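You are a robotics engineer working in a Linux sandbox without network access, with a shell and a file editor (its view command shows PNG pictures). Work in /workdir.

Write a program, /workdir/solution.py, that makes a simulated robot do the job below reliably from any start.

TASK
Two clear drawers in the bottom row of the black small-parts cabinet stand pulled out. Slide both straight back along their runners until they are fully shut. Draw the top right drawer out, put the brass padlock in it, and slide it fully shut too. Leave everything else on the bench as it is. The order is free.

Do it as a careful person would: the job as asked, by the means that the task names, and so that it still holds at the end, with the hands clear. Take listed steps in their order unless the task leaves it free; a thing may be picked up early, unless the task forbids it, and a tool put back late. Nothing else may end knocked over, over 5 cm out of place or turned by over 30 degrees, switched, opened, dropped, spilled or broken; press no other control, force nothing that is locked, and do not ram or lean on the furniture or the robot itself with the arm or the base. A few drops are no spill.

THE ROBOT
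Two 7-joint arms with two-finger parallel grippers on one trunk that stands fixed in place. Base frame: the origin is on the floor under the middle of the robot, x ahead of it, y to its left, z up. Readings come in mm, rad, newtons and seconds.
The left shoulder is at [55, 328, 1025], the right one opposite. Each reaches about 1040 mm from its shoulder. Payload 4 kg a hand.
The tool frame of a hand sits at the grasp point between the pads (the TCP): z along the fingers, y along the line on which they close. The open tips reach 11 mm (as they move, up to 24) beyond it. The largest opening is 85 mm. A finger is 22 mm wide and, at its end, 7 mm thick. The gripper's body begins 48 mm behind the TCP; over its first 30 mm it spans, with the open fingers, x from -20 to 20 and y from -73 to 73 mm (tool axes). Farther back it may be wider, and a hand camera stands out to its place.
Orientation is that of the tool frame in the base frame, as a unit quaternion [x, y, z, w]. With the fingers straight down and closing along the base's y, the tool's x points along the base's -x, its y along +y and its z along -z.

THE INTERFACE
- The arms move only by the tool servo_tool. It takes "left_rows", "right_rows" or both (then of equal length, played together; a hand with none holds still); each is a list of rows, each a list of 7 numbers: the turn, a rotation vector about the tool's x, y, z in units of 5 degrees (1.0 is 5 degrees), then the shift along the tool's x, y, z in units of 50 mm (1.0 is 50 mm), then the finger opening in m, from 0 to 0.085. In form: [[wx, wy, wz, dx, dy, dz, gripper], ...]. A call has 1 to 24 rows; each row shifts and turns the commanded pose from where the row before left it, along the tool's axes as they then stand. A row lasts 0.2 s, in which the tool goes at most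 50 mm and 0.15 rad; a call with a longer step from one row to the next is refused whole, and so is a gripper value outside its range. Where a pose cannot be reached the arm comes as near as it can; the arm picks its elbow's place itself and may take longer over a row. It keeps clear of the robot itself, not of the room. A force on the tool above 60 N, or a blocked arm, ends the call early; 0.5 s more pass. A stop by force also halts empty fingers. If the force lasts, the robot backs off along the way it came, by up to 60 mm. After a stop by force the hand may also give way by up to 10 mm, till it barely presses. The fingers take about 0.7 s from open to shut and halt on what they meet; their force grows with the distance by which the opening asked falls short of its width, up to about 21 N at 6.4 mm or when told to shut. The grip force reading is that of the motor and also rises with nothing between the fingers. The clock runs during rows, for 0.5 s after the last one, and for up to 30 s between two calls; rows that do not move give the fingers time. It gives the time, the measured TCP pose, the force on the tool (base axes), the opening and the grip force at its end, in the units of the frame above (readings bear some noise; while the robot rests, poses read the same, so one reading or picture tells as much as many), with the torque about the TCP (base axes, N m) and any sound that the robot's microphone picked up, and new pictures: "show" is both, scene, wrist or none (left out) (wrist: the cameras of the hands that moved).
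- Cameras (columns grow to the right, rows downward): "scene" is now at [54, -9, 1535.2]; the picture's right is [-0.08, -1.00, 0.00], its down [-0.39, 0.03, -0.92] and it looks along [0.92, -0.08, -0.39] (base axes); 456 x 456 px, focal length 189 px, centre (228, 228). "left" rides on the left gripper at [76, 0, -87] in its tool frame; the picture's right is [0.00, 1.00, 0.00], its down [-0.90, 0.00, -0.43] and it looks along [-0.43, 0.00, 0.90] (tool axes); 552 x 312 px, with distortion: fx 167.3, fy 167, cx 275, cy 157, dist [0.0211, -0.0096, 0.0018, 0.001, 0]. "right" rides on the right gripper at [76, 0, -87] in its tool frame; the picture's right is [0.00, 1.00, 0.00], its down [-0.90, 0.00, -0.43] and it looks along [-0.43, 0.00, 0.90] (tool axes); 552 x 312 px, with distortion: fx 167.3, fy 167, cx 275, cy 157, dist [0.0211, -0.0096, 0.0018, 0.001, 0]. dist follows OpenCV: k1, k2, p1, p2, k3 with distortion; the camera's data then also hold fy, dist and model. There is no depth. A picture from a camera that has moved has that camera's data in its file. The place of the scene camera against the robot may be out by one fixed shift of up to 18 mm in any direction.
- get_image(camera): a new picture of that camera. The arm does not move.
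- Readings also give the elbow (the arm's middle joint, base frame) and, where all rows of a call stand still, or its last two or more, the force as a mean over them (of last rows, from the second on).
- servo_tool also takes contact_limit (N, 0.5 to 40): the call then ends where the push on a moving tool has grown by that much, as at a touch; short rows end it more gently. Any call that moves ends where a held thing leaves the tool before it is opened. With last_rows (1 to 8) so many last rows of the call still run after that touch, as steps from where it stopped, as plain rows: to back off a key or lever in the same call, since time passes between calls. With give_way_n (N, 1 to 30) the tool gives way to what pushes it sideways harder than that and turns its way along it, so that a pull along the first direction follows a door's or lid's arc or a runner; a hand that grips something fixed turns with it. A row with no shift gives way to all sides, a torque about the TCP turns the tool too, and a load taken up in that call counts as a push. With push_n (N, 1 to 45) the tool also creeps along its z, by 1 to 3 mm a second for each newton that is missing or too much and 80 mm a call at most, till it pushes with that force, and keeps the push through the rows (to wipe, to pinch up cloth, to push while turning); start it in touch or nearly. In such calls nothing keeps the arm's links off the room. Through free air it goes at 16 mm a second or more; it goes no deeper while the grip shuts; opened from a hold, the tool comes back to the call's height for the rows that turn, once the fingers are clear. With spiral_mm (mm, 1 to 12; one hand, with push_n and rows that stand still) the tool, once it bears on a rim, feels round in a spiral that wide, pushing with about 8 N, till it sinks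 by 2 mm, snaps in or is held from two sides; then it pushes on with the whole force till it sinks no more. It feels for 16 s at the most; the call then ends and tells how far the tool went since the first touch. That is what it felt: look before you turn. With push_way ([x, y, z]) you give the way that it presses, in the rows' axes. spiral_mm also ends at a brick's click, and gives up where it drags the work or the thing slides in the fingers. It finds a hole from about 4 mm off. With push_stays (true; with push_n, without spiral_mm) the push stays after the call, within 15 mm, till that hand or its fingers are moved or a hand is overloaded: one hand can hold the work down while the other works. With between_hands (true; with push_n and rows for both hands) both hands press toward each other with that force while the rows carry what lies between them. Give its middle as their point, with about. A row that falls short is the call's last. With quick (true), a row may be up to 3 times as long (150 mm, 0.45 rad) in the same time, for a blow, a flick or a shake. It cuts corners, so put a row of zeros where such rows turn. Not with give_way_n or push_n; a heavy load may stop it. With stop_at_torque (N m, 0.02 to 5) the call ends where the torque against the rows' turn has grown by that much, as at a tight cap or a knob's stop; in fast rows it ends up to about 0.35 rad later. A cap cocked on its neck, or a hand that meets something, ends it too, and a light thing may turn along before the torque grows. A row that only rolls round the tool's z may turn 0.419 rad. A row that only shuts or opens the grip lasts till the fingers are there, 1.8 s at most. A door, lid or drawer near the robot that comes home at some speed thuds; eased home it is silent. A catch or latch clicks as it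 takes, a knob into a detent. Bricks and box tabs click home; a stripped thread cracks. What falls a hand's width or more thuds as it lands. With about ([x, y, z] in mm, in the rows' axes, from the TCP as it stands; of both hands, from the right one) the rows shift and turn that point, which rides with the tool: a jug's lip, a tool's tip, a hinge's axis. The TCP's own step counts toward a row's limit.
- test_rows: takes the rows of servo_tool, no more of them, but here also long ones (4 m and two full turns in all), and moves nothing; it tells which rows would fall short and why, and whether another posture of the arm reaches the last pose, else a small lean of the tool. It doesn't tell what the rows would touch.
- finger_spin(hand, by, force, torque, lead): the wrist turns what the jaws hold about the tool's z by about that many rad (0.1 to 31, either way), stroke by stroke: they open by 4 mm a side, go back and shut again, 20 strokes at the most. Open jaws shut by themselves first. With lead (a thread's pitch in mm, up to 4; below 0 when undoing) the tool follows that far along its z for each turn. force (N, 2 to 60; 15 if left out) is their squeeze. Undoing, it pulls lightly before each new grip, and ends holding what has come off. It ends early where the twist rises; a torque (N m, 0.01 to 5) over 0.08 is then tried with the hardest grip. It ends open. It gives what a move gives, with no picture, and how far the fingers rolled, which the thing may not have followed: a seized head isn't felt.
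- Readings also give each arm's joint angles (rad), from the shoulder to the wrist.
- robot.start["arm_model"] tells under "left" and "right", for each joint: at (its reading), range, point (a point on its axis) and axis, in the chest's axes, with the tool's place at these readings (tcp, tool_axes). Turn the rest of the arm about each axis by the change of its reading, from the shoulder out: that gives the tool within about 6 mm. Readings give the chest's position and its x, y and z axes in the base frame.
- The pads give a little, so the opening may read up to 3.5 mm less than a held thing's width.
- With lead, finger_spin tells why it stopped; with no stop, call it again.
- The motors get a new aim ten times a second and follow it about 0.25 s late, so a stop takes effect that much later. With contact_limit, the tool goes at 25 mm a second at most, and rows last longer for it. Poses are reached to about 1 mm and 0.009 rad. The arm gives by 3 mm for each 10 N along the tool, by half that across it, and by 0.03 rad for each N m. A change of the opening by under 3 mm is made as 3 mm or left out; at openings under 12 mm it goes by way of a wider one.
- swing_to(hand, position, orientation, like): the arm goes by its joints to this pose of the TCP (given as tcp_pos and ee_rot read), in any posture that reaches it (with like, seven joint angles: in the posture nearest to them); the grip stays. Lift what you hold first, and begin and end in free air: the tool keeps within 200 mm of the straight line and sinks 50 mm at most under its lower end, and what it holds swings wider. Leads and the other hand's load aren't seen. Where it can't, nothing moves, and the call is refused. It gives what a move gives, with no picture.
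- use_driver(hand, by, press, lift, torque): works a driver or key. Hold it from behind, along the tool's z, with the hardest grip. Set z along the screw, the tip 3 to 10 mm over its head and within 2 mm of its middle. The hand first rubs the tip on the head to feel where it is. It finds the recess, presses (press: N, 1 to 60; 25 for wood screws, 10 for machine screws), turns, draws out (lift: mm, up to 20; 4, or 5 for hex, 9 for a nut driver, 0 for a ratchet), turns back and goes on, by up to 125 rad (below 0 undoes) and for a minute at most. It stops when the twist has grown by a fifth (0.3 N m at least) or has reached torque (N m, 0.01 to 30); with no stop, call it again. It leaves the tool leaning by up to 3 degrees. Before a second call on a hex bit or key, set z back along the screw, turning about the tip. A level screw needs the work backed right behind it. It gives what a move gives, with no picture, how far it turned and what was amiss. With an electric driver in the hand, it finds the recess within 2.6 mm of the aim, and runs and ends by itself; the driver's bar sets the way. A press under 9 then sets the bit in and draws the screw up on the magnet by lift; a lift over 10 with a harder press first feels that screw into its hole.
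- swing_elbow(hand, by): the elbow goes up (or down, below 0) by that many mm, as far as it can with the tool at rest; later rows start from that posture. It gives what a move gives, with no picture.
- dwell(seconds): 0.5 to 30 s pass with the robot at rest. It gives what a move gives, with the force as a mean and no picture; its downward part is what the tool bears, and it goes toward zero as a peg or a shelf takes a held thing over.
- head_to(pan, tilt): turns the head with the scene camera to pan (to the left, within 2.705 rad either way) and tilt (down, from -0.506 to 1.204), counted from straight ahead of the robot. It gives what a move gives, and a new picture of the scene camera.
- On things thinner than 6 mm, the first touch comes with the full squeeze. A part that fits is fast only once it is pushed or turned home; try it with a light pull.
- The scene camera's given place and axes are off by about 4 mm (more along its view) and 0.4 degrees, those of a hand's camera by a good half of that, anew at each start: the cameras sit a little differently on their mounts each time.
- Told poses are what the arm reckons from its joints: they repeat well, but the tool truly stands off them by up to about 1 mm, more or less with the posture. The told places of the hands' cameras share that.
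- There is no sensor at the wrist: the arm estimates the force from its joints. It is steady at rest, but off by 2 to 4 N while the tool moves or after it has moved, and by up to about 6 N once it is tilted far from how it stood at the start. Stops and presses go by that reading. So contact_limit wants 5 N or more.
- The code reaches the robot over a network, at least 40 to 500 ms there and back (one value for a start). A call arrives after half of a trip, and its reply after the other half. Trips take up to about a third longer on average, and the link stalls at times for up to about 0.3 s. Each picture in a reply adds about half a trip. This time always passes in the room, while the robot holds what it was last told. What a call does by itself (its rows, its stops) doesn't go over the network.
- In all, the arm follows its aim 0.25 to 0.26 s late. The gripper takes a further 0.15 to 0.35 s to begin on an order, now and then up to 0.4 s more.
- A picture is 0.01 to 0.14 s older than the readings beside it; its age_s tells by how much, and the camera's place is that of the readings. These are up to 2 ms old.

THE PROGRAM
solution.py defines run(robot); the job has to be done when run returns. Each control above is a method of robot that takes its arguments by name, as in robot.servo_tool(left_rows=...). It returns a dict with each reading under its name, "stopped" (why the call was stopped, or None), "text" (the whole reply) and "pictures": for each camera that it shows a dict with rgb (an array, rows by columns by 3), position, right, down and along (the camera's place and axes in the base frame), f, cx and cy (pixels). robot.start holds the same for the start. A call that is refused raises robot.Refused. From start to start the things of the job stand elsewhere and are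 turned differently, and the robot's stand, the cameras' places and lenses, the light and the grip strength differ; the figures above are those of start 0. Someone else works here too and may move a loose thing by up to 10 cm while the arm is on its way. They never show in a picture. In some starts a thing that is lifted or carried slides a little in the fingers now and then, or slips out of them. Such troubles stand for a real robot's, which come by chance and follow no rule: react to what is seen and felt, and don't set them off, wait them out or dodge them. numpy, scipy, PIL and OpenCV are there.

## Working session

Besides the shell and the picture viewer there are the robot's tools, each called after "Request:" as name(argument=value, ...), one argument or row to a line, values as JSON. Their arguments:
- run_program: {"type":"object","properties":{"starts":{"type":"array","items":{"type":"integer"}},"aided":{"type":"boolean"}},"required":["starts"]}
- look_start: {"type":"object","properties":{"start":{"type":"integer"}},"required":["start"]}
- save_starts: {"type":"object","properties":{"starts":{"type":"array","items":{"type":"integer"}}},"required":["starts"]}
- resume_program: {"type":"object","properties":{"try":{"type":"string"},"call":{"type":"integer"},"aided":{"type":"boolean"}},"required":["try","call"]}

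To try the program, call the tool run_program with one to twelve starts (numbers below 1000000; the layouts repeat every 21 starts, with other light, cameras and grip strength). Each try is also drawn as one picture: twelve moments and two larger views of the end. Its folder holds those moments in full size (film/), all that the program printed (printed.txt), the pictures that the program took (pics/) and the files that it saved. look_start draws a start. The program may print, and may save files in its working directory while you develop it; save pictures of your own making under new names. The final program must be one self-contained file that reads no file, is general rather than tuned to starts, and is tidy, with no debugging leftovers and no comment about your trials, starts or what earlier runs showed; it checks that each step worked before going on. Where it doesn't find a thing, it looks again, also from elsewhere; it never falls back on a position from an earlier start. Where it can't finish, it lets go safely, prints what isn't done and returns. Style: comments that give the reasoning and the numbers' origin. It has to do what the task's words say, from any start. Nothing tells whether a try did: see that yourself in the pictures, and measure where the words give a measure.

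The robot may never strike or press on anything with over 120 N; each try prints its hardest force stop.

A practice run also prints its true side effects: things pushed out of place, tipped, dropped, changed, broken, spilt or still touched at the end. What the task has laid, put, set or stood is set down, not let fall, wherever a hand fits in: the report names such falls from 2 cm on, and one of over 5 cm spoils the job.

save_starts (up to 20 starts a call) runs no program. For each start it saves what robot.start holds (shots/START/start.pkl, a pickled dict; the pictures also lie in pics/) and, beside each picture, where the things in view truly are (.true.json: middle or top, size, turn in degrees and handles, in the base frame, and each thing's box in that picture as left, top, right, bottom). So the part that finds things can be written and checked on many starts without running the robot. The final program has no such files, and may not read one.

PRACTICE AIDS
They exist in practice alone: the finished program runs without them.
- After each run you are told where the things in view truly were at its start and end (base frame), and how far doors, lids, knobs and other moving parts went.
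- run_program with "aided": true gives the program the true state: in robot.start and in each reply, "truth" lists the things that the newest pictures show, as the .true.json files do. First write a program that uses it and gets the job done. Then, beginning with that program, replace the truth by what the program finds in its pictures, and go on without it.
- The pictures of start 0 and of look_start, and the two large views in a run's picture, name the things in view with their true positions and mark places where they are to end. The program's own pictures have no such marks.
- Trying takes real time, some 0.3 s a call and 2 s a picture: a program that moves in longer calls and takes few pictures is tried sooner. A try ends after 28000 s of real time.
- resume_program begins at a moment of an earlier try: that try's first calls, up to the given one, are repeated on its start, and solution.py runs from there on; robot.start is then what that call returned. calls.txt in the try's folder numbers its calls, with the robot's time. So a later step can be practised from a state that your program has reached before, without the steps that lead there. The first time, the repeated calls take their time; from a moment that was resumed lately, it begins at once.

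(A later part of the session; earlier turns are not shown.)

View /workdir/view/m.png

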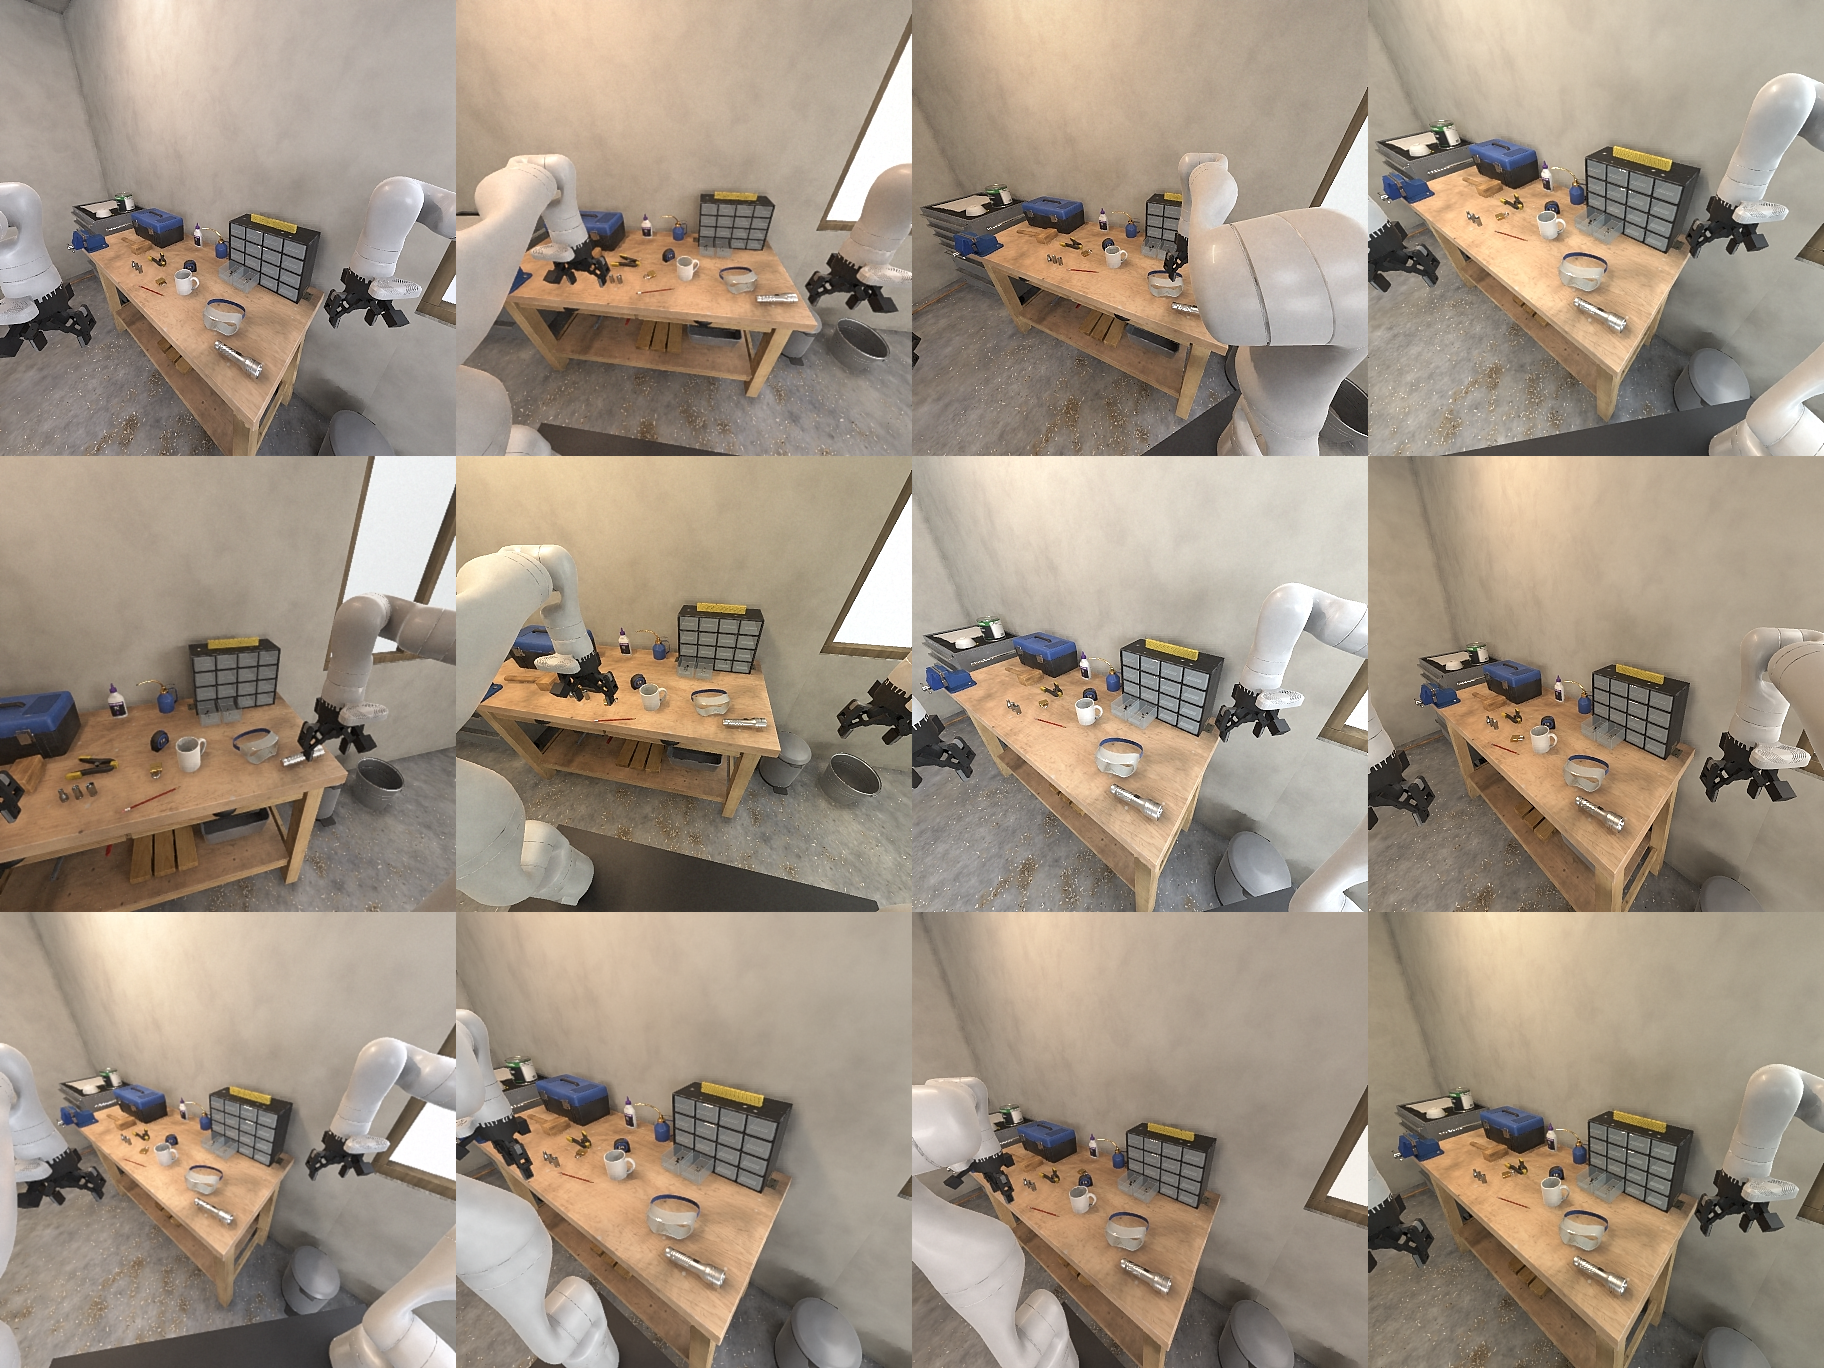

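```bash
cd /workdir; cat > dev/base0.py <<'E'
import numpy as np, cv2, pickle
from scipy.spatial.transform import Rotation as Rot
UP=np.array([0.,0,1])
def unit(v):
    v=np.asarray(v,float); return v/np.linalg.norm(v)
def frame(heading,pitch,roll=0.):
    h=unit([heading[0],heading[1],0]); p=np.radians(pitch)
    z=h*np.cos(p)-UP*np.sin(p); x=h*np.sin(p)+UP*np.cos(p)
    return np.column_stack([x,np.cross(z,x),z])@Rot.from_euler('z',roll,degrees=True).as_matrix()
class Bot:
    def __init__(s,robot):
        s.r=robot; s.last=robot.start; s.grip={'left':85.,'right':85.}; s.n=0
    def pose(s,h):
        return np.array(s.last[h+'_tcp_pos'],float),Rot.from_quat(s.last[h+'_ee_rot']).as_matrix()
    def took(s,rep,h,tag=''):
        s.last=rep
        print(tag,h,'t',rep['time'],'p',rep[h+'_tcp_pos'],'F',rep[h+'_contact_force'],'w',rep[h+'_gripper_width'],'q',rep[h+'_joint angles'],'stop',rep['stopped'])
        return rep
    def rows(s,h,p,R,step=40,turn=.12):
        p0,R0=s.pose(h)
        if R is None: R=R0
        w=Rot.from_matrix(R0.T@R).as_rotvec()
        n=int(max(1,np.ceil(np.linalg.norm(p-p0)/step),np.ceil(np.linalg.norm(w)/turn)))
        out=[]
        for i in range(n):
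            Ri=R0@Rot.from_rotvec(w*i/n).as_matrix()
            out.append([*(np.degrees(w/n)/5),*(Ri.T@(p-p0)/n/50),s.grip[h]/1000])
        return out
    def move(s,h,p,R=None,step=40,tag='move',**kw):
        rows=s.rows(h,np.array(p,float),R,step)
        for i in range(0,len(rows),24):
            rep=s.took(s.r.servo_tool(**{h+'_rows':rows[i:i+24]},**kw),h,tag)
            if rep['stopped']: break
        print('   err',(s.pose(h)[0]-p).round(1), None if R is None else np.degrees(Rot.from_matrix(s.pose(h)[1].T@R).magnitude()).round(2))
        return rep
    def jaws(s,h,w):
        s.grip[h]=w
        return s.took(s.r.servo_tool(**{h+'_rows':[[0]*6+[w/1000]]}),h,'jaws')
    def swing(s,h,p,R,like=None):
        kw={} if like is None else {'like':list(like)}
        return s.took(s.r.swing_to(hand=h,position=list(map(float,p)),orientation=list(Rot.from_matrix(R).as_quat()),**kw),h,'swing')
    def pic(s,c):
        rep=s.r.get_image(camera=c); return rep['pictures'][c]
E
cat dev/base0.py > solution.py; cat >> solution.py <<'E'
def run(robot):
    b=Bot(robot)
    T={t['name']:t for t in robot.start['truth']} if isinstance(robot.start['truth'],list) else robot.start['truth']
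    print(T.keys())
    tr=T['top right fixings cabinet drawer']; H=np.array(tr['handles'][0]); a=unit(tr['axis']); r=np.cross(UP,a)
    h='right'
    print(b.swing(h,H+a*300+UP*60-r*100,frame(-a,0))['text'])
    rep=robot.get_image(camera=h); print(rep.keys()); print(rep['text'])
    b.move(h,H+a*150-r*145-UP*40,frame(-a,0)); b.pic(h)
    b.move(h,H+a*40-UP*20,frame(-a,0)); b.pic(h)
    b.move(h,H+a*40+r*60-UP*0,frame(-a-r*.8,0)); b.pic(h)
    b.move(h,H+a*40+r*60-UP*70,frame(-a-r*.8,-10)); b.pic(h)
    b.move(h,H+a*150-r*220-UP*120,frame(-a,20)); b.pic(h)
    b.move(h,H+a*150-r*240-UP*140,frame(-a,50)); b.pic(h)
    P=np.array(T['padlock']['centre'])
    h='left'
    b.swing(h,P+UP*200,frame([1,0],70)); b.pic(h)
    b.move(h,P+UP*50,frame([1,0],70)); b.pic(h)
    b.jaws(h,40); b.pic(h); b.jaws(h,0); b.pic(h)
    print(robot.head_to(pan=0,tilt=.7)['text'])
E
```

```text
(no output)
```

Request:
run_program(
  starts=[1],
  aided=true,
)

```text
start 1: the program ran to its end; ended at 41 s after 23 calls; force stops 0; side effects: none; picture: runs/004_start1/film.png
truly, at the start (base frame, mm): bottom left fixings cabinet drawer middle [908.0, -35.0, 909.0], slid to 100.0 (shut 0.0, open 125.0); bottom second fixings cabinet drawer middle [908.0, -132.0, 909.0], slid to 100.0 (shut 0.0, open 125.0); top right fixings cabinet drawer middle [1008.0, -326.0, 1128.0], slid to 0.0 (shut 0.0, open 125.0); padlock middle [654.0, 254.0, 887.0], turned 38.0 degrees; top right fixings cabinet drawer inside top [1010.0, -326.0, 1111.0], turned -90.0 degrees; torch middle [568.0, -320.0, 902.0], turned -85.0 degrees; seventeen millimetre socket middle [598.0, 380.0, 902.0], turned 60.0 degrees; thirteen millimetre socket middle [598.0, 420.0, 902.0], turned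 30.0 degrees; pencil middle [564.0, 200.0, 884.0], turned -75.0 degrees; eight millimetre socket middle [598.0, 460.0, 902.0], turned 0.0 degrees; safety goggles middle [669.0, -179.0, 917.0], turned -70.0 degrees
truly, at the end (base frame, mm): bottom left fixings cabinet drawer middle [908.0, -35.0, 909.0], slid to 100.0 (shut 0.0, open 125.0); bottom second fixings cabinet drawer middle [908.0, -132.0, 909.0], slid to 100.0 (shut 0.0, open 125.0); top right fixings cabinet drawer middle [1008.0, -326.0, 1128.0], slid to 0.0 (shut 0.0, open 125.0); padlock middle [654.0, 254.0, 887.0], turned 38.0 degrees; top right fixings cabinet drawer inside top [1010.0, -326.0, 1111.0], turned -90.0 degrees; pencil middle [564.0, 200.0, 884.0], turned -75.0 degrees; seventeen millimetre socket middle [598.0, 380.0, 902.0], turned 60.0 degrees; spare screw middle [878.0, -130.0, 895.0], turned -108.0 degrees; tape measure middle [794.0, 180.0, 913.0], turned -40.0 degrees; spare drum bolt middle [886.0, -34.0, 897.0], turned -138.0 degrees; spare screw middle [896.0, -119.0, 895.0], turned -103.0 degrees; thirteen millimetre socket middle [598.0, 420.0, 902.0], turned 30.0 degrees; spring clamp middle [755.0, 395.0, 892.0], turned -100.0 degrees; spare drum bolt middle [904.0, -22.0, 897.0], turned -134.0 degrees; spare screw middle [914.0, -133.0, 895.0], turned 108.0 degrees; mug middle [684.0, 60.0, 927.0], turned -60.0 degrees
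truly, parts that move: bottom left fixings cabinet drawer slides from 0 (shut) to 125 (open) mm: 100 at the start, 100 to 100 on the way, 100 at the end; bottom second fixings cabinet drawer slides from 0 (shut) to 125 (open) mm: 100 at the start, 100 to 100 on the way, 100 at the end; top right fixings cabinet drawer slides from 0 (shut) to 125 (open) mm: 0 at the start, 0 to 0 on the way, 0 at the end; top third fixings cabinet drawer slides from 0 (shut) to 125 (open) mm: 0 at the start, 0 to 0 on the way, 0 at the end; top second fixings cabinet drawer slides from 0 (shut) to 125 (open) mm: 0 at the start, 0 to 0 on the way, 0 at the end; second third fixings cabinet drawer slides from 0 (shut) to 125 (open) mm: 0 at the start, 0 to 0 on the way, 0 at the end; second second fixings cabinet drawer slides from 0 (shut) to 125 (open) mm: 0 at the start, 0 to 0 on the way, 0 at the end; third third fixings cabinet drawer slides from 0 (shut) to 125 (open) mm: 0 at the start, 0 to 0 on the way, 0 at the end
ow: [121.0, -298.9, 1440.2]
chest position: [0.1, 0.3, 1024.9]
chest axes: [[1.0, 0.0, 0.0], [0.0, 1.0, 0.0], [0.0, 0.0, 1.0]]
head pan, tilt: [0.103, 0.515]
dict_keys(['stopped', 'text', 'taken', 'truth', 'pictures'])
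taken
move right t 10.6 p [775.6, -181.7, 1102.5] F [-0.3, 1.6, 1.3] w 85.1 q [0.445, 0.646, 0.138, 1.892, -0.412, -0.976, 0.154] stop None
   err [ 0.6 -0.7 -0.5] 0.16
move right t 12.8 p [884.1, -327.0, 1123.9] F [-0.2, 3.0, 0.8] w 85.1 q [0.077, 0.737, 0.12, 1.58, 0.014, -0.74, -0.089] stop None
   err [-0.9 -1.   0.9] 0.16
move right t 15.6 p [885.1, -385.9, 1143.1] F [0.9, 4.8, 1.8] w 85.1 q [-0.414, 0.963, -0.017, 1.005, 1.379, -1.117, -1.122] stop None
   err [0.1 0.1 0.1] 0.0
move right t 18.0 p [884.9, -385.5, 1072.8] F [1.2, 5.1, 2.9] w 85.1 q [-0.45, 1.141, -0.117, 1.054, 1.206, -1.232, -0.813] stop None
   err [-0.1  0.5 -0.2] 0.27
move right t 22.0 p [776.1, -106.1, 1023.6] F [-1.2, 1.2, -0.4] w 85.1 q [0.972, 0.784, 0.798, 1.717, -0.354, -0.293, -0.274] stop None
   err [ 1.1 -0.1  0.6] 0.23
move right t 24.3 p [774.9, -86.6, 1002.7] F [-0.2, 1.7, 0.4] w 85.1 q [0.77, 0.766, 0.665, 1.22, -0.319, 0.611, -0.209] stop None
   err [-0.1 -0.6 -0.3] 0.21
swing left t 32.4 p [654.1, 253.2, 1086.7] F [-1.6, 0.3, 0.9] w 85.1 q [-0.154, 0.503, -0.546, 1.192, 0.379, 1.189, -0.382] stop None
move left t 34.5 p [654.1, 254.3, 938.0] F [-0.6, 0.1, -0.7] w 85.1 q [-0.127, 0.597, -0.449, 1.525, 0.469, 0.763, -0.497] stop None
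   err [0.1 0.3 1. ] 0.38
jaws left t 36.7 p [654.0, 254.6, 937.7] F [-0.9, 0.4, -1.3] w 40.1 q [-0.127, 0.597, -0.45, 1.525, 0.469, 0.763, -0.497] stop None
jaws left t 38.7 p [654.0, 254.6, 937.7] F [-0.9, 0.4, -1.2] w 0.0 q [-0.127, 0.597, -0.45, 1.525, 0.469, 0.763, -0.497] stop None
time: 40.5
left_tcp_pos: [654.0, 254.5, 937.7]
left_ee_rot: [0.984, -0.002, 0.176, -0.001]
left_contact_force: [-0.9, 0.4, -1.2]
left_moment: [0.16, -0.23, -0.04]
left_gripper_width: 0.0
left_grip_force: 34.0
left_joint angles: [-0.127, 0.597, -0.45, 1.525, 0.469, 0.763, -0.497]
left_elbow: [292.1, 366.0, 1374.0]
right_tcp_pos: [774.9, -86.6, 1003.0]
right_ee_rot: [0.939, 0.0, 0.344, 0.0]
right_contact_force: [-0.9, 2.5, 0.0]
right_moment: [-0.38, -0.11, -0.01]
right_gripper_width: 85.1
right_grip_force: 0.0
right_joint angles: [0.77, 0.764, 0.665, 1.222, -0.319, 0.609, -0.209]
right_elbow: [276.0, -130.1, 1326.0]
chest position: [0.1, 0.3, 1024.9]
chest axes: [[1.0, 0.0, 0.0], [0.0, 1.0, 0.0], [0.0, 0.0, 1.0]]
head pan, tilt: [0.0, 0.7]
```

```bash
cd /workdir; ls runs/004_start1 runs/004_start1/pics; cat runs/004_start1/calls.txt | head -30; head -c 1800 runs/004_start1/printed.txt; cat > dev/mont.py <<'E'
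import sys
from PIL import Image, ImageDraw
def mont(files,cols,scale=1,out='view/m.png'):
    ims=[Image.open(f).convert('RGB') for f in files]
    w=int(max(i.width for i in ims)*scale);h=int(max(i.height for i in ims)*scale)
    W=Image.new('RGB',(w*cols,h*((len(ims)+cols-1)//cols)))
    for k,(i,f) in enumerate(zip(ims,files)):
        i=i.resize((int(i.width*scale),int(i.height*scale)),Image.BICUBIC)
        ImageDraw.Draw(i).text((3,3),f.replace('runs/','').replace('pics/',''),fill=(255,0,255))
        W.paste(i,((k%cols)*w,(k//cols)*h))
    W.save(out)
if __name__=='__main__':
    mont(sys.argv[3:],int(sys.argv[1]),float(sys.argv[2]))
E
python3 dev/mont.py 2 1.8 $(ls runs/004_start1/pics/*right.png | tail -n 7 | head -n 7)
```

```text
runs/004_start1:
calls.txt
film
film.png
pics
printed.txt
solution.py

runs/004_start1/pics:
000_left.json
000_left.png
000_right.json
000_right.png
000_scene.json
000_scene.png
003_right.json
003_right.png
005_right.json
005_right.png
007_right.json
007_right.png
010_right.json
010_right.png
012_right.json
012_right.png
015_right.json
015_right.png
017_right.json
017_right.png
020_left.json
020_left.png
022_left.json
022_left.png
024_left.json
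024_left.png
027_left.json
027_left.png
028_scene.json
028_scene.png
1 8.3 s swing_to
2 8.6 s get_image
3 10.6 s servo_tool
4 10.8 s get_image
5 12.8 s servo_tool
6 13.1 s get_image
7 15.6 s servo_tool
8 15.9 s get_image
9 18.0 s servo_tool
10 18.3 s get_image
11 22.0 s servo_tool
12 22.3 s get_image
13 24.3 s servo_tool
14 24.6 s get_image
15 32.4 s swing_to
16 32.7 s get_image
17 34.5 s servo_tool
18 34.8 s get_image
19 36.7 s servo_tool
20 37.0 s get_image
21 38.7 s servo_tool
22 39.0 s get_image
23 40.5 s head_to
dict_keys(['bottom left fixings cabinet drawer', 'bottom second fixings cabinet drawer', 'top right fixings cabinet drawer', 'padlock', 'top right fixings cabinet drawer inside', 'torch', 'seventeen millimetre socket', 'thirteen millimetre socket', 'pencil', 'eight millimetre socket', 'safety goggles'])
swing right t 8.3 p [625.1, -225.6, 1202.8] F [-0.4, 2.5, 1.4] w 85.1 q [0.55, 0.161, 0.195, 2.265, -0.461, -0.892, 0.271] stop None
time: 8.3
left_tcp_pos: [374.1, 335.2, 1129.8]
left_ee_rot: [0.001, 1.0, 0.0, 0.001]
left_contact_force: [-0.2, -1.7, -0.5]
left_moment: [0.28, -0.16, 0.06]
left_gripper_width: 85.1
left_grip_force: 0.1
left_joint angles: [-1.869, -0.288, -1.421, 1.567, -0.284, 1.614, -2.7]
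left_elbow: [86.9, 207.3, 1425.7]
right_tcp_pos: [625.1, -225.6, 1202.8]
right_ee_rot: [0.707, 0.002, 0.707, -0.002]
right_contact_force: [-0.4, 2.5, 1.4]
right_moment: [-0.18, 0.35, -0.01]
right_gripper_width: 85.1
right_grip_force: 0.1
right_joint angles: [0.55, 0.161, 0.195, 2.265, -0.461, -0.892, 0.271]
right_elbow: [121.0, -298.9, 1440.2]
chest position: [0.1, 0.3, 1024.9]
chest axes: [[1.0, 0.0, 0.0], [0.0, 1.0, 0.0], [0.0, 0.0, 1.0]]
head pan, tilt: [0.103, 0.515]
dict_keys(['stopped', 'text', 'taken', 'truth', 'pictures'])
taken
move right t 10.6 p [775.6, -181.7, 1102.5] F [-0.3, 1.6, 1.3] w 85.1 q [0.445, 0.646, 0.138, 1.892, -0.412, -0.976, 0.154] stop None
   err [ 0.6 -0.7 -0.5] 0.16
move right t 12.8 p [884.1, -327.0, 1123.9] F [-0.2, 3.0, 0.8] w 85.1 q [0.077, 0.737, 0.12, 1.58, 0.014, -0.74, -0.089] stop None
   err [-0.9 -1.   0.9] 0.16
move right t 15.6 p [885.1, -385.9, 1143.1] F [0.9, 4.8, 1.8] w 85.1 q [-0.414, 0.963, -0.017, 1.005, 1.379, -1.117, -1.122] stop None
   err [0.1 0.1 0.1] 0.0
move right t 18.0 p [884.9, -385.5, 1072.8] F [1.2, 5.1, 2.9]
```

View /workdir/view/m.png

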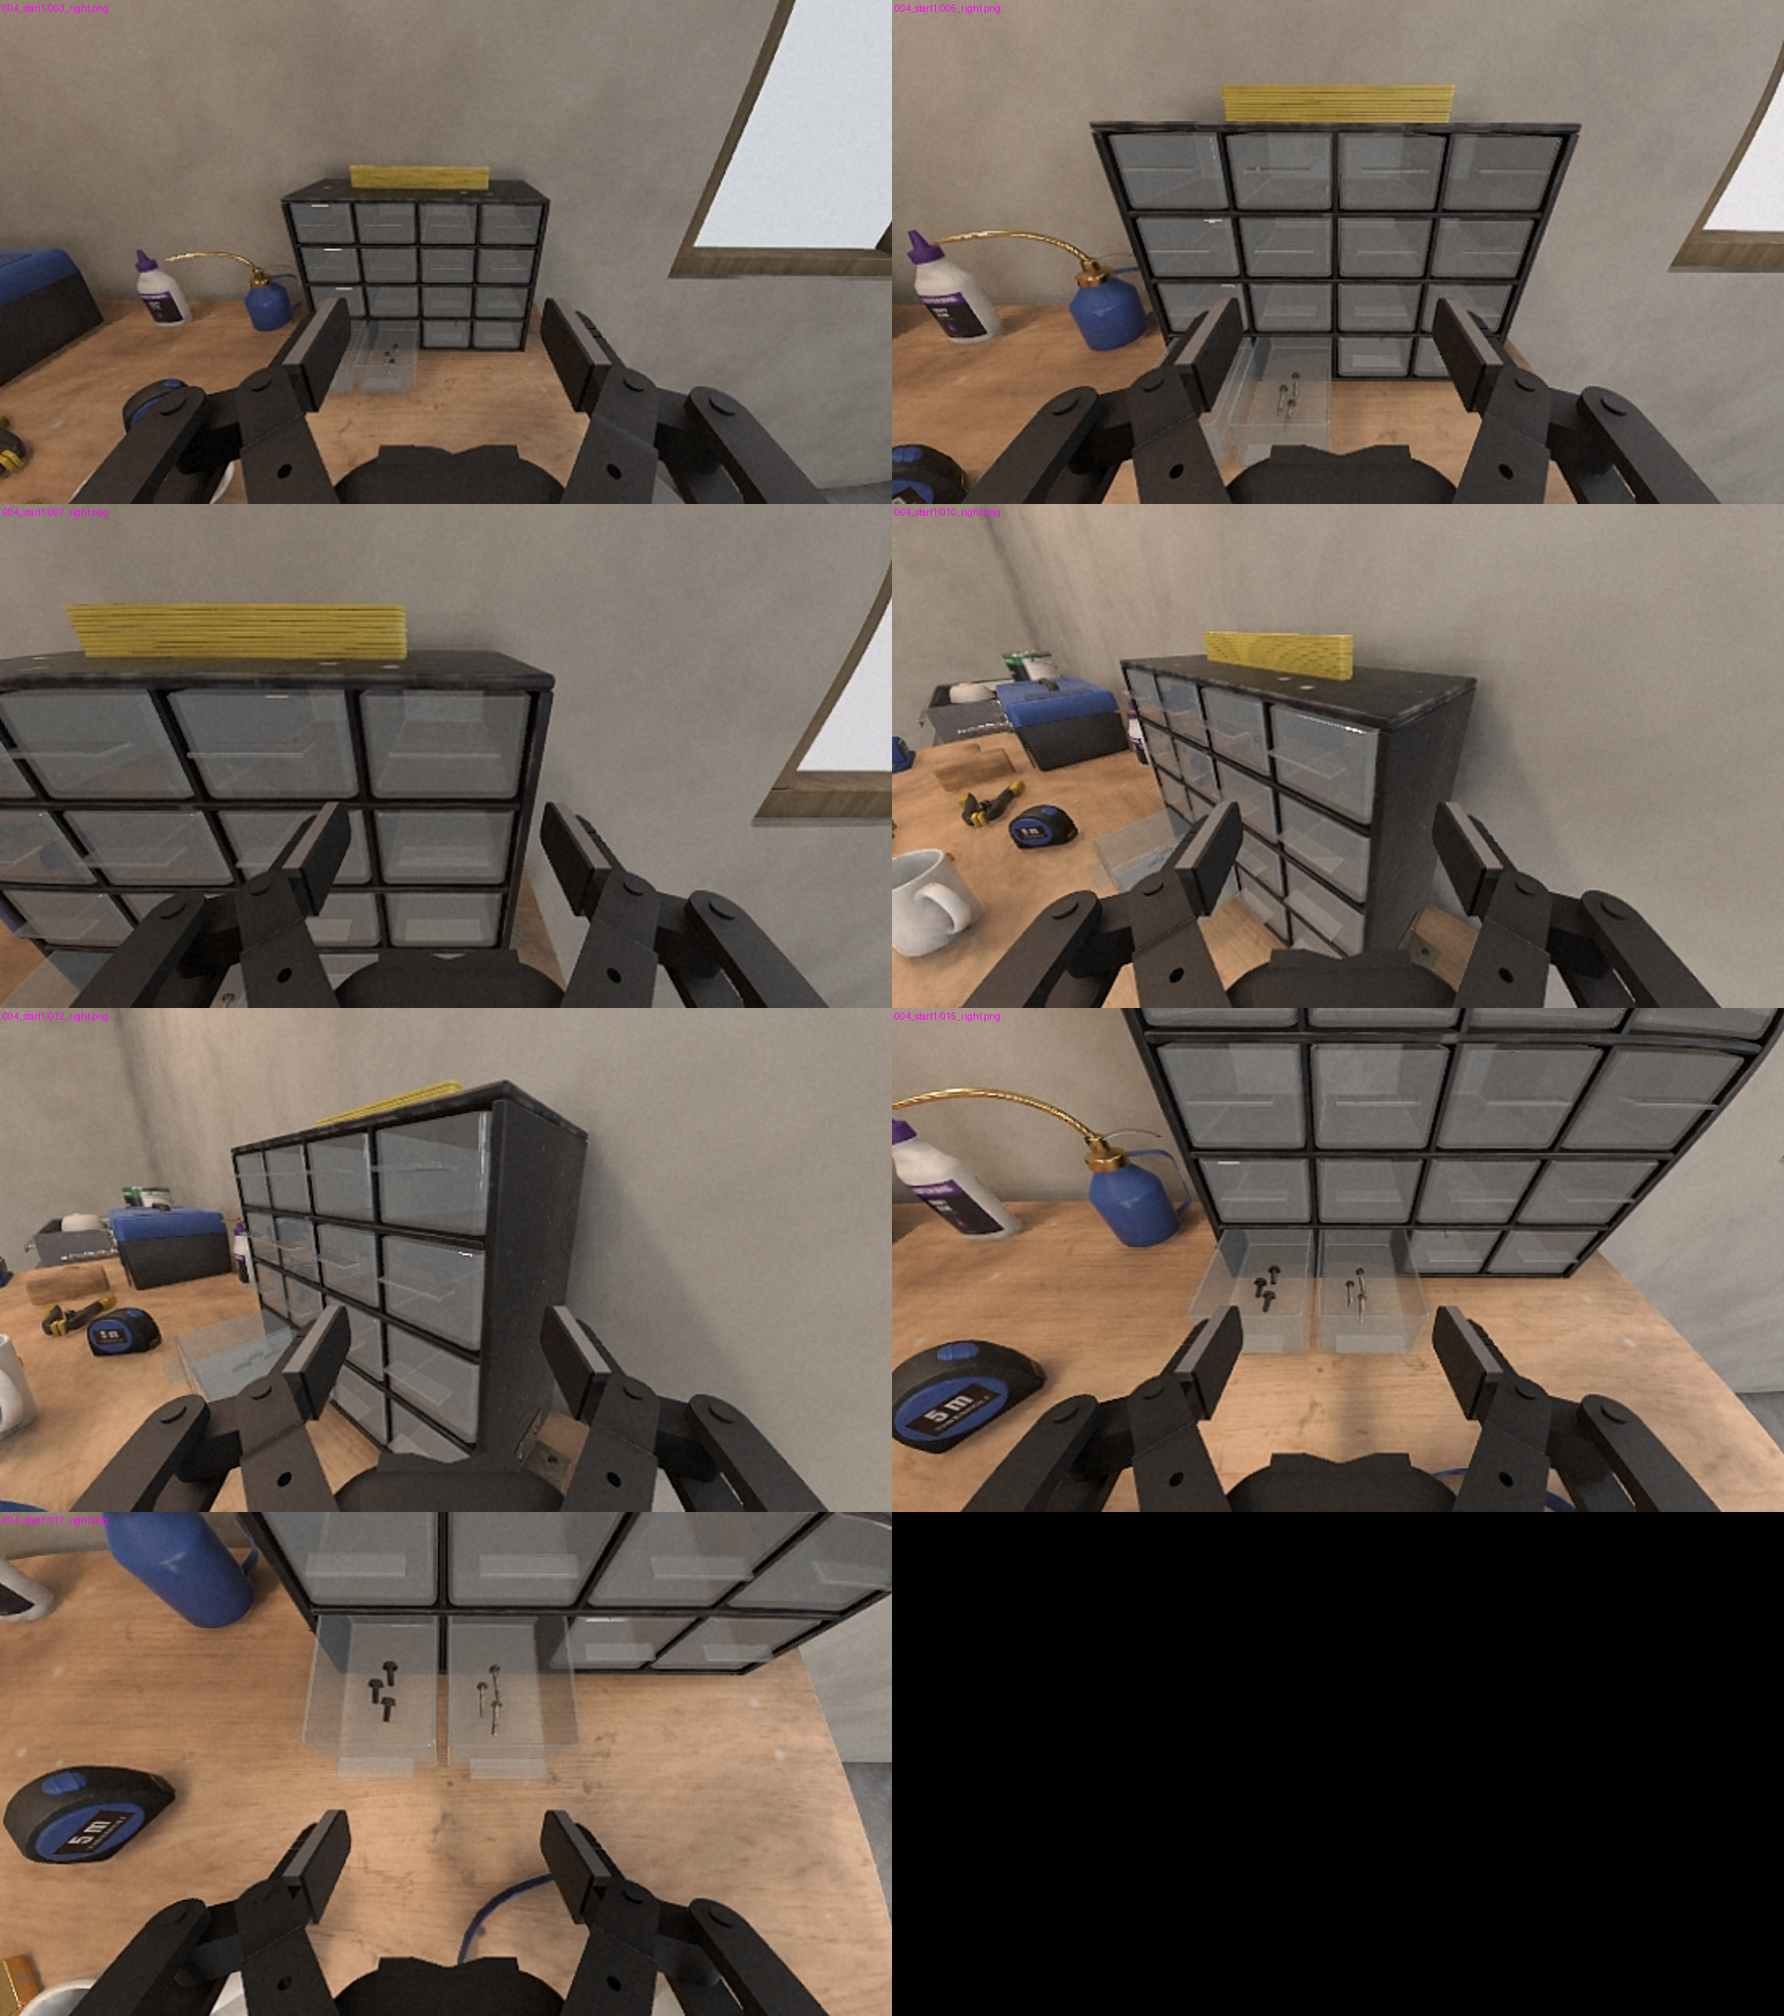

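View /workdir/runs/004_start1/film.png

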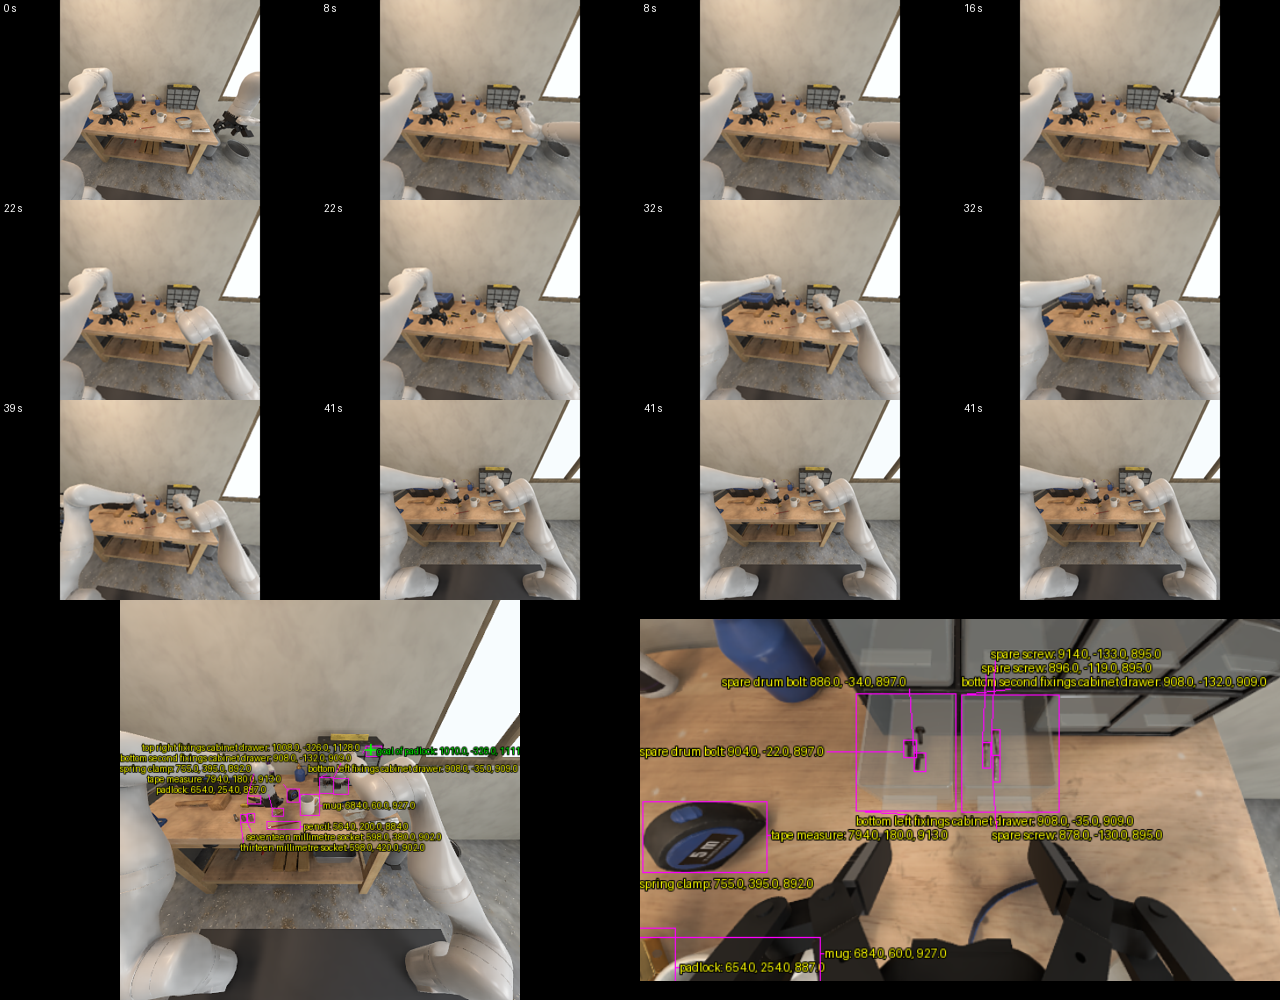

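```bash
cd /workdir; python3 dev/mont.py 2 1.8 runs/004_start1/pics/02[0247]_left.png; python3 - <<'E'
from PIL import Image
a=Image.open('/workdir/runs/004_start1/pics/010_right.png').crop((200,100,340,220)).resize((840,720),Image.BICUBIC)
b=Image.open('/workdir/runs/004_start1/pics/007_right.png').crop((210,90,350,210)).resize((840,720),Image.BICUBIC)
W=Image.new('RGB',(1680,720));W.paste(a,(0,0));W.paste(b,(840,0));W.save('/workdir/view/z.png')
E
```

```text
(no output)
```

View /workdir/view/m.png

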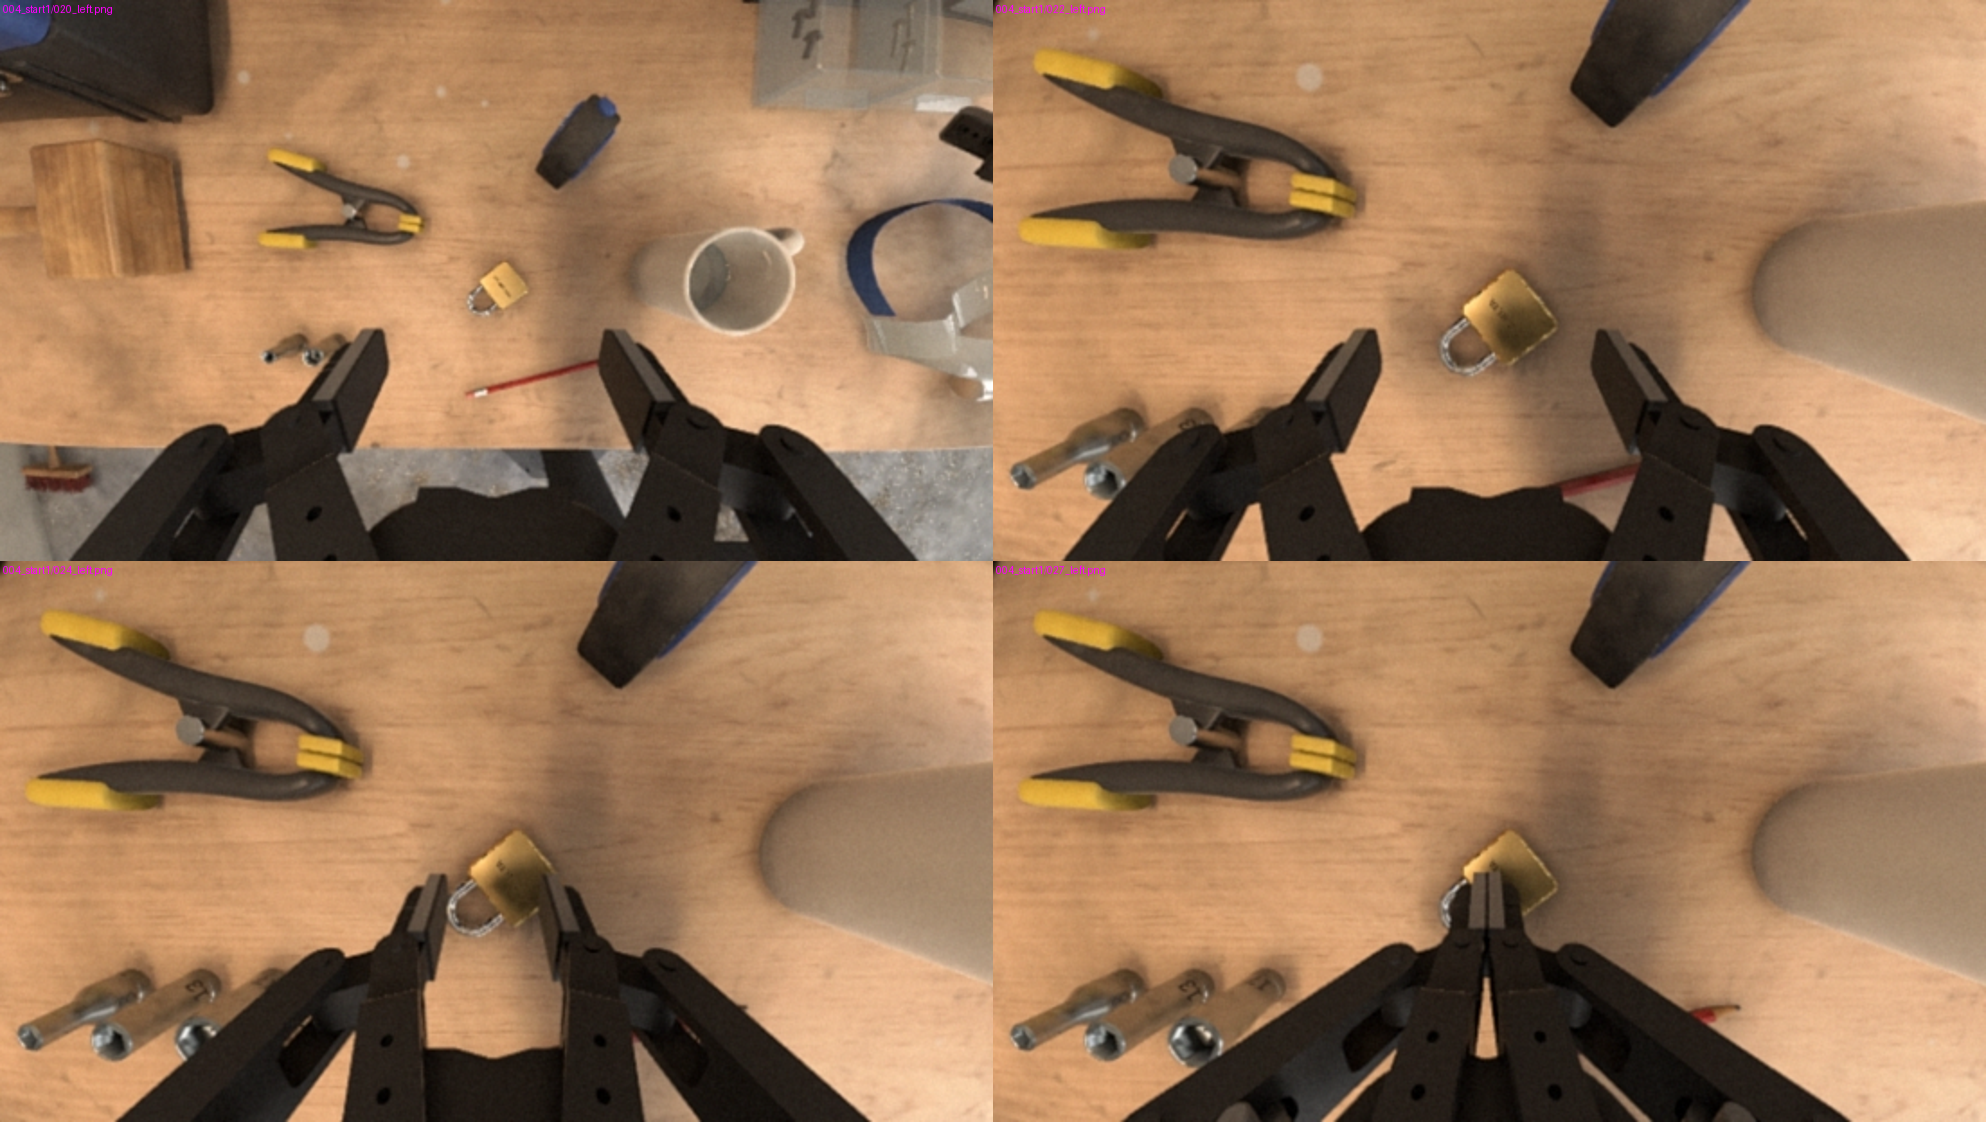

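View /workdir/view/z.png

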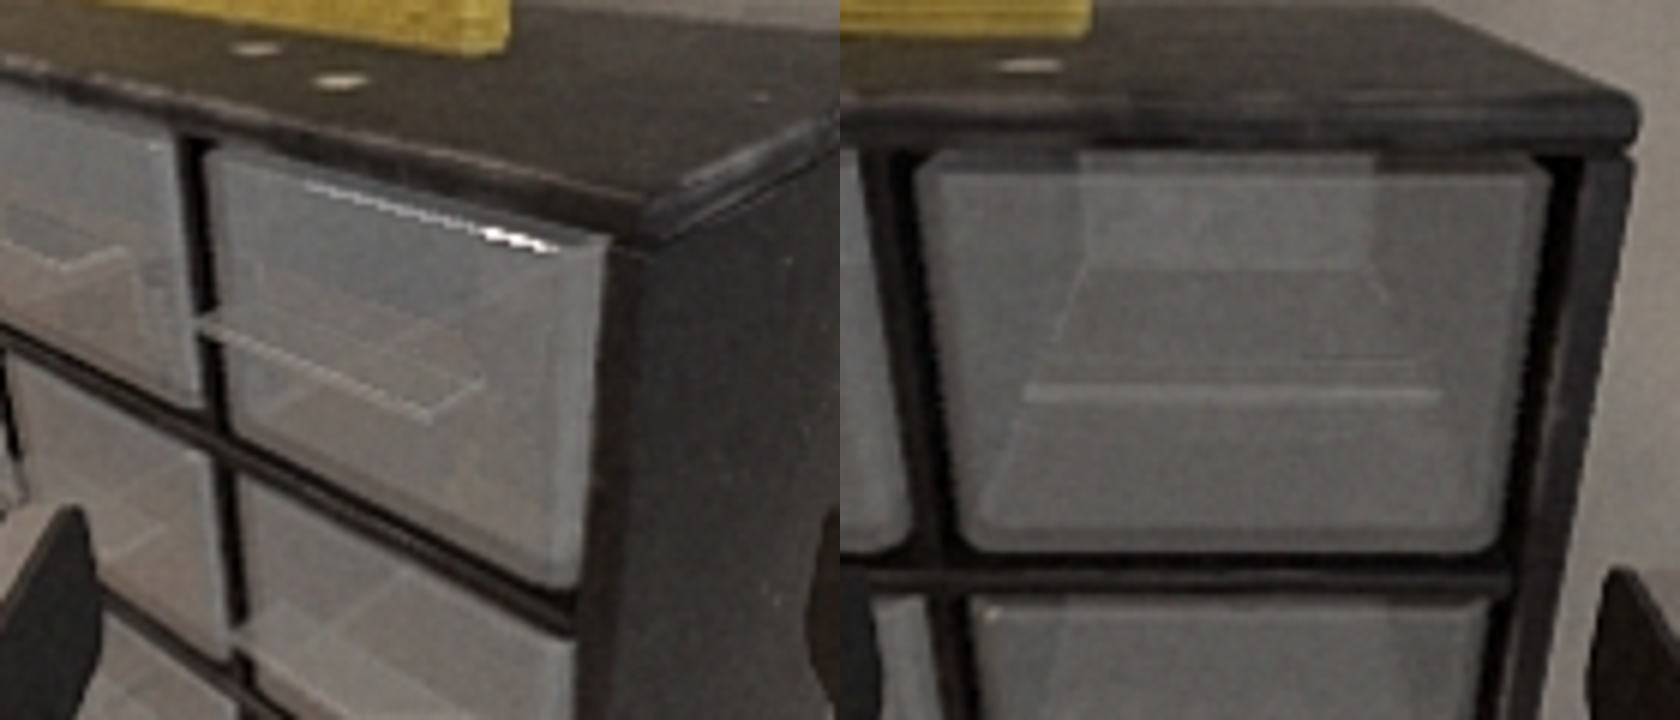

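```bash
cd /workdir; cat > dev/cam.py <<'E'
import numpy as np, json, cv2
def load(path):
    c=json.load(open(path.replace('.png','.json')))
    for k in ('position','right','down','along'): c[k]=np.array(c[k],float)
    c['rgb']=cv2.imread(path)[:,:,::-1].copy()
    return c
def proj(c,P):
    d=np.asarray(P,float)-c['position']; z=d@c['along']; x=d@c['right']/z; y=d@c['down']/z
    if 'dist' in c:
        k1,k2,p1,p2,k3=c['dist']; r2=x*x+y*y; g=1+k1*r2+k2*r2*r2
        x,y=x*g+2*p1*x*y+p2*(r2+2*x*x), y*g+p1*(r2+2*y*y)+2*p2*x*y
    return np.stack([c['cx']+c['f']*x,c['cy']+c.get('fy',c['f'])*y],-1)
def ray(c,uv):
    K=np.array([[c['f'],0,c['cx']],[0,c.get('fy',c['f']),c['cy']],[0,0,1]])
    x,y=cv2.undistortPoints(np.array([[uv]],float),K,np.array(c.get('dist',[0]*5),float))[0,0]
    d=c['along']+x*c['right']+y*c['down']; return d/np.linalg.norm(d)
def tri(obs):
    A=np.zeros((3,3));b=np.zeros(3)
    for c,uv in obs:
        d=ray(c,uv);M=np.eye(3)-np.outer(d,d);A+=M;b+=M@c['position']
    return np.linalg.solve(A,b)
def warp(c,P):
    uv=proj(c,P).astype(np.float32)
    return cv2.remap(c['rgb'],uv[...,0],uv[...,1],cv2.INTER_CUBIC)
E
python3 - <<'E'
import sys; sys.path.insert(0,'dev')
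from cam import *
L=lambda n:load(f'runs/004_start1/pics/{n:03d}_right.png')
a,b=L(10),L(7)
A=lambda x,y:(200+x/6-.5,100+y/6-.5); B=lambda x,y:(210+(x-840)/6-.5,90+y/6-.5)
print('tab front left',tri([(a,A(197,323)),(b,B(1024,393))]))
print('tab front right',tri([(a,A(432,415)),(b,B(1442,394))]))
print('tab root right',tri([(a,A(487,384)),(b,B(1425,368))]))
print('cab top corner',tri([(a,A(645,215)),(b,B(1638,110))]))
print('drawer top right',tri([(a,A(605,242)),(b,B(1550,176))]))
print('drawer bot right',tri([(a,A(570,592)),(b,B(1497,550))]))
ims=[]
for n in (5,7,10,15):
    y,z=np.meshgrid(np.arange(30,-400,-.5),np.arange(1195,870,-.5))
    im=warp(L(n),np.stack([np.full(y.shape,934.),y,z],-1))
    im=np.clip(im*1.7,0,255).astype(np.uint8)
    for yy in (-35,-132,-229,-326): cv2.line(im,(int((30-yy)*2),0),(int((30-yy)*2),15),(255,0,0))
    for zz in range(880,1190,20): cv2.line(im,(0,int((1195-zz)*2)),(12,int((1195-zz)*2)),(255,0,0)); cv2.putText(im,str(zz),(14,int((1195-zz)*2)+4),0,.4,(255,0,0))
    ims.append(im)
cv2.imwrite('view/m.png',np.vstack([np.hstack(ims[:2]),np.hstack(ims[2:])])[:,:,::-1])
E
```

```text
tab front left [ 918.26401135 -297.89277736 1143.77852259]
tab front right [ 918.44840744 -353.52532413 1143.85318824]
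tab root right [ 932.02218807 -353.57867437 1142.67341866]
cab top corner [ 932.46162693 -378.80172535 1177.75991549]
drawer top right [ 938.0548085  -369.96067509 1169.13249214]
drawer bot right [ 935.79268007 -369.14889788 1107.47357057]
```

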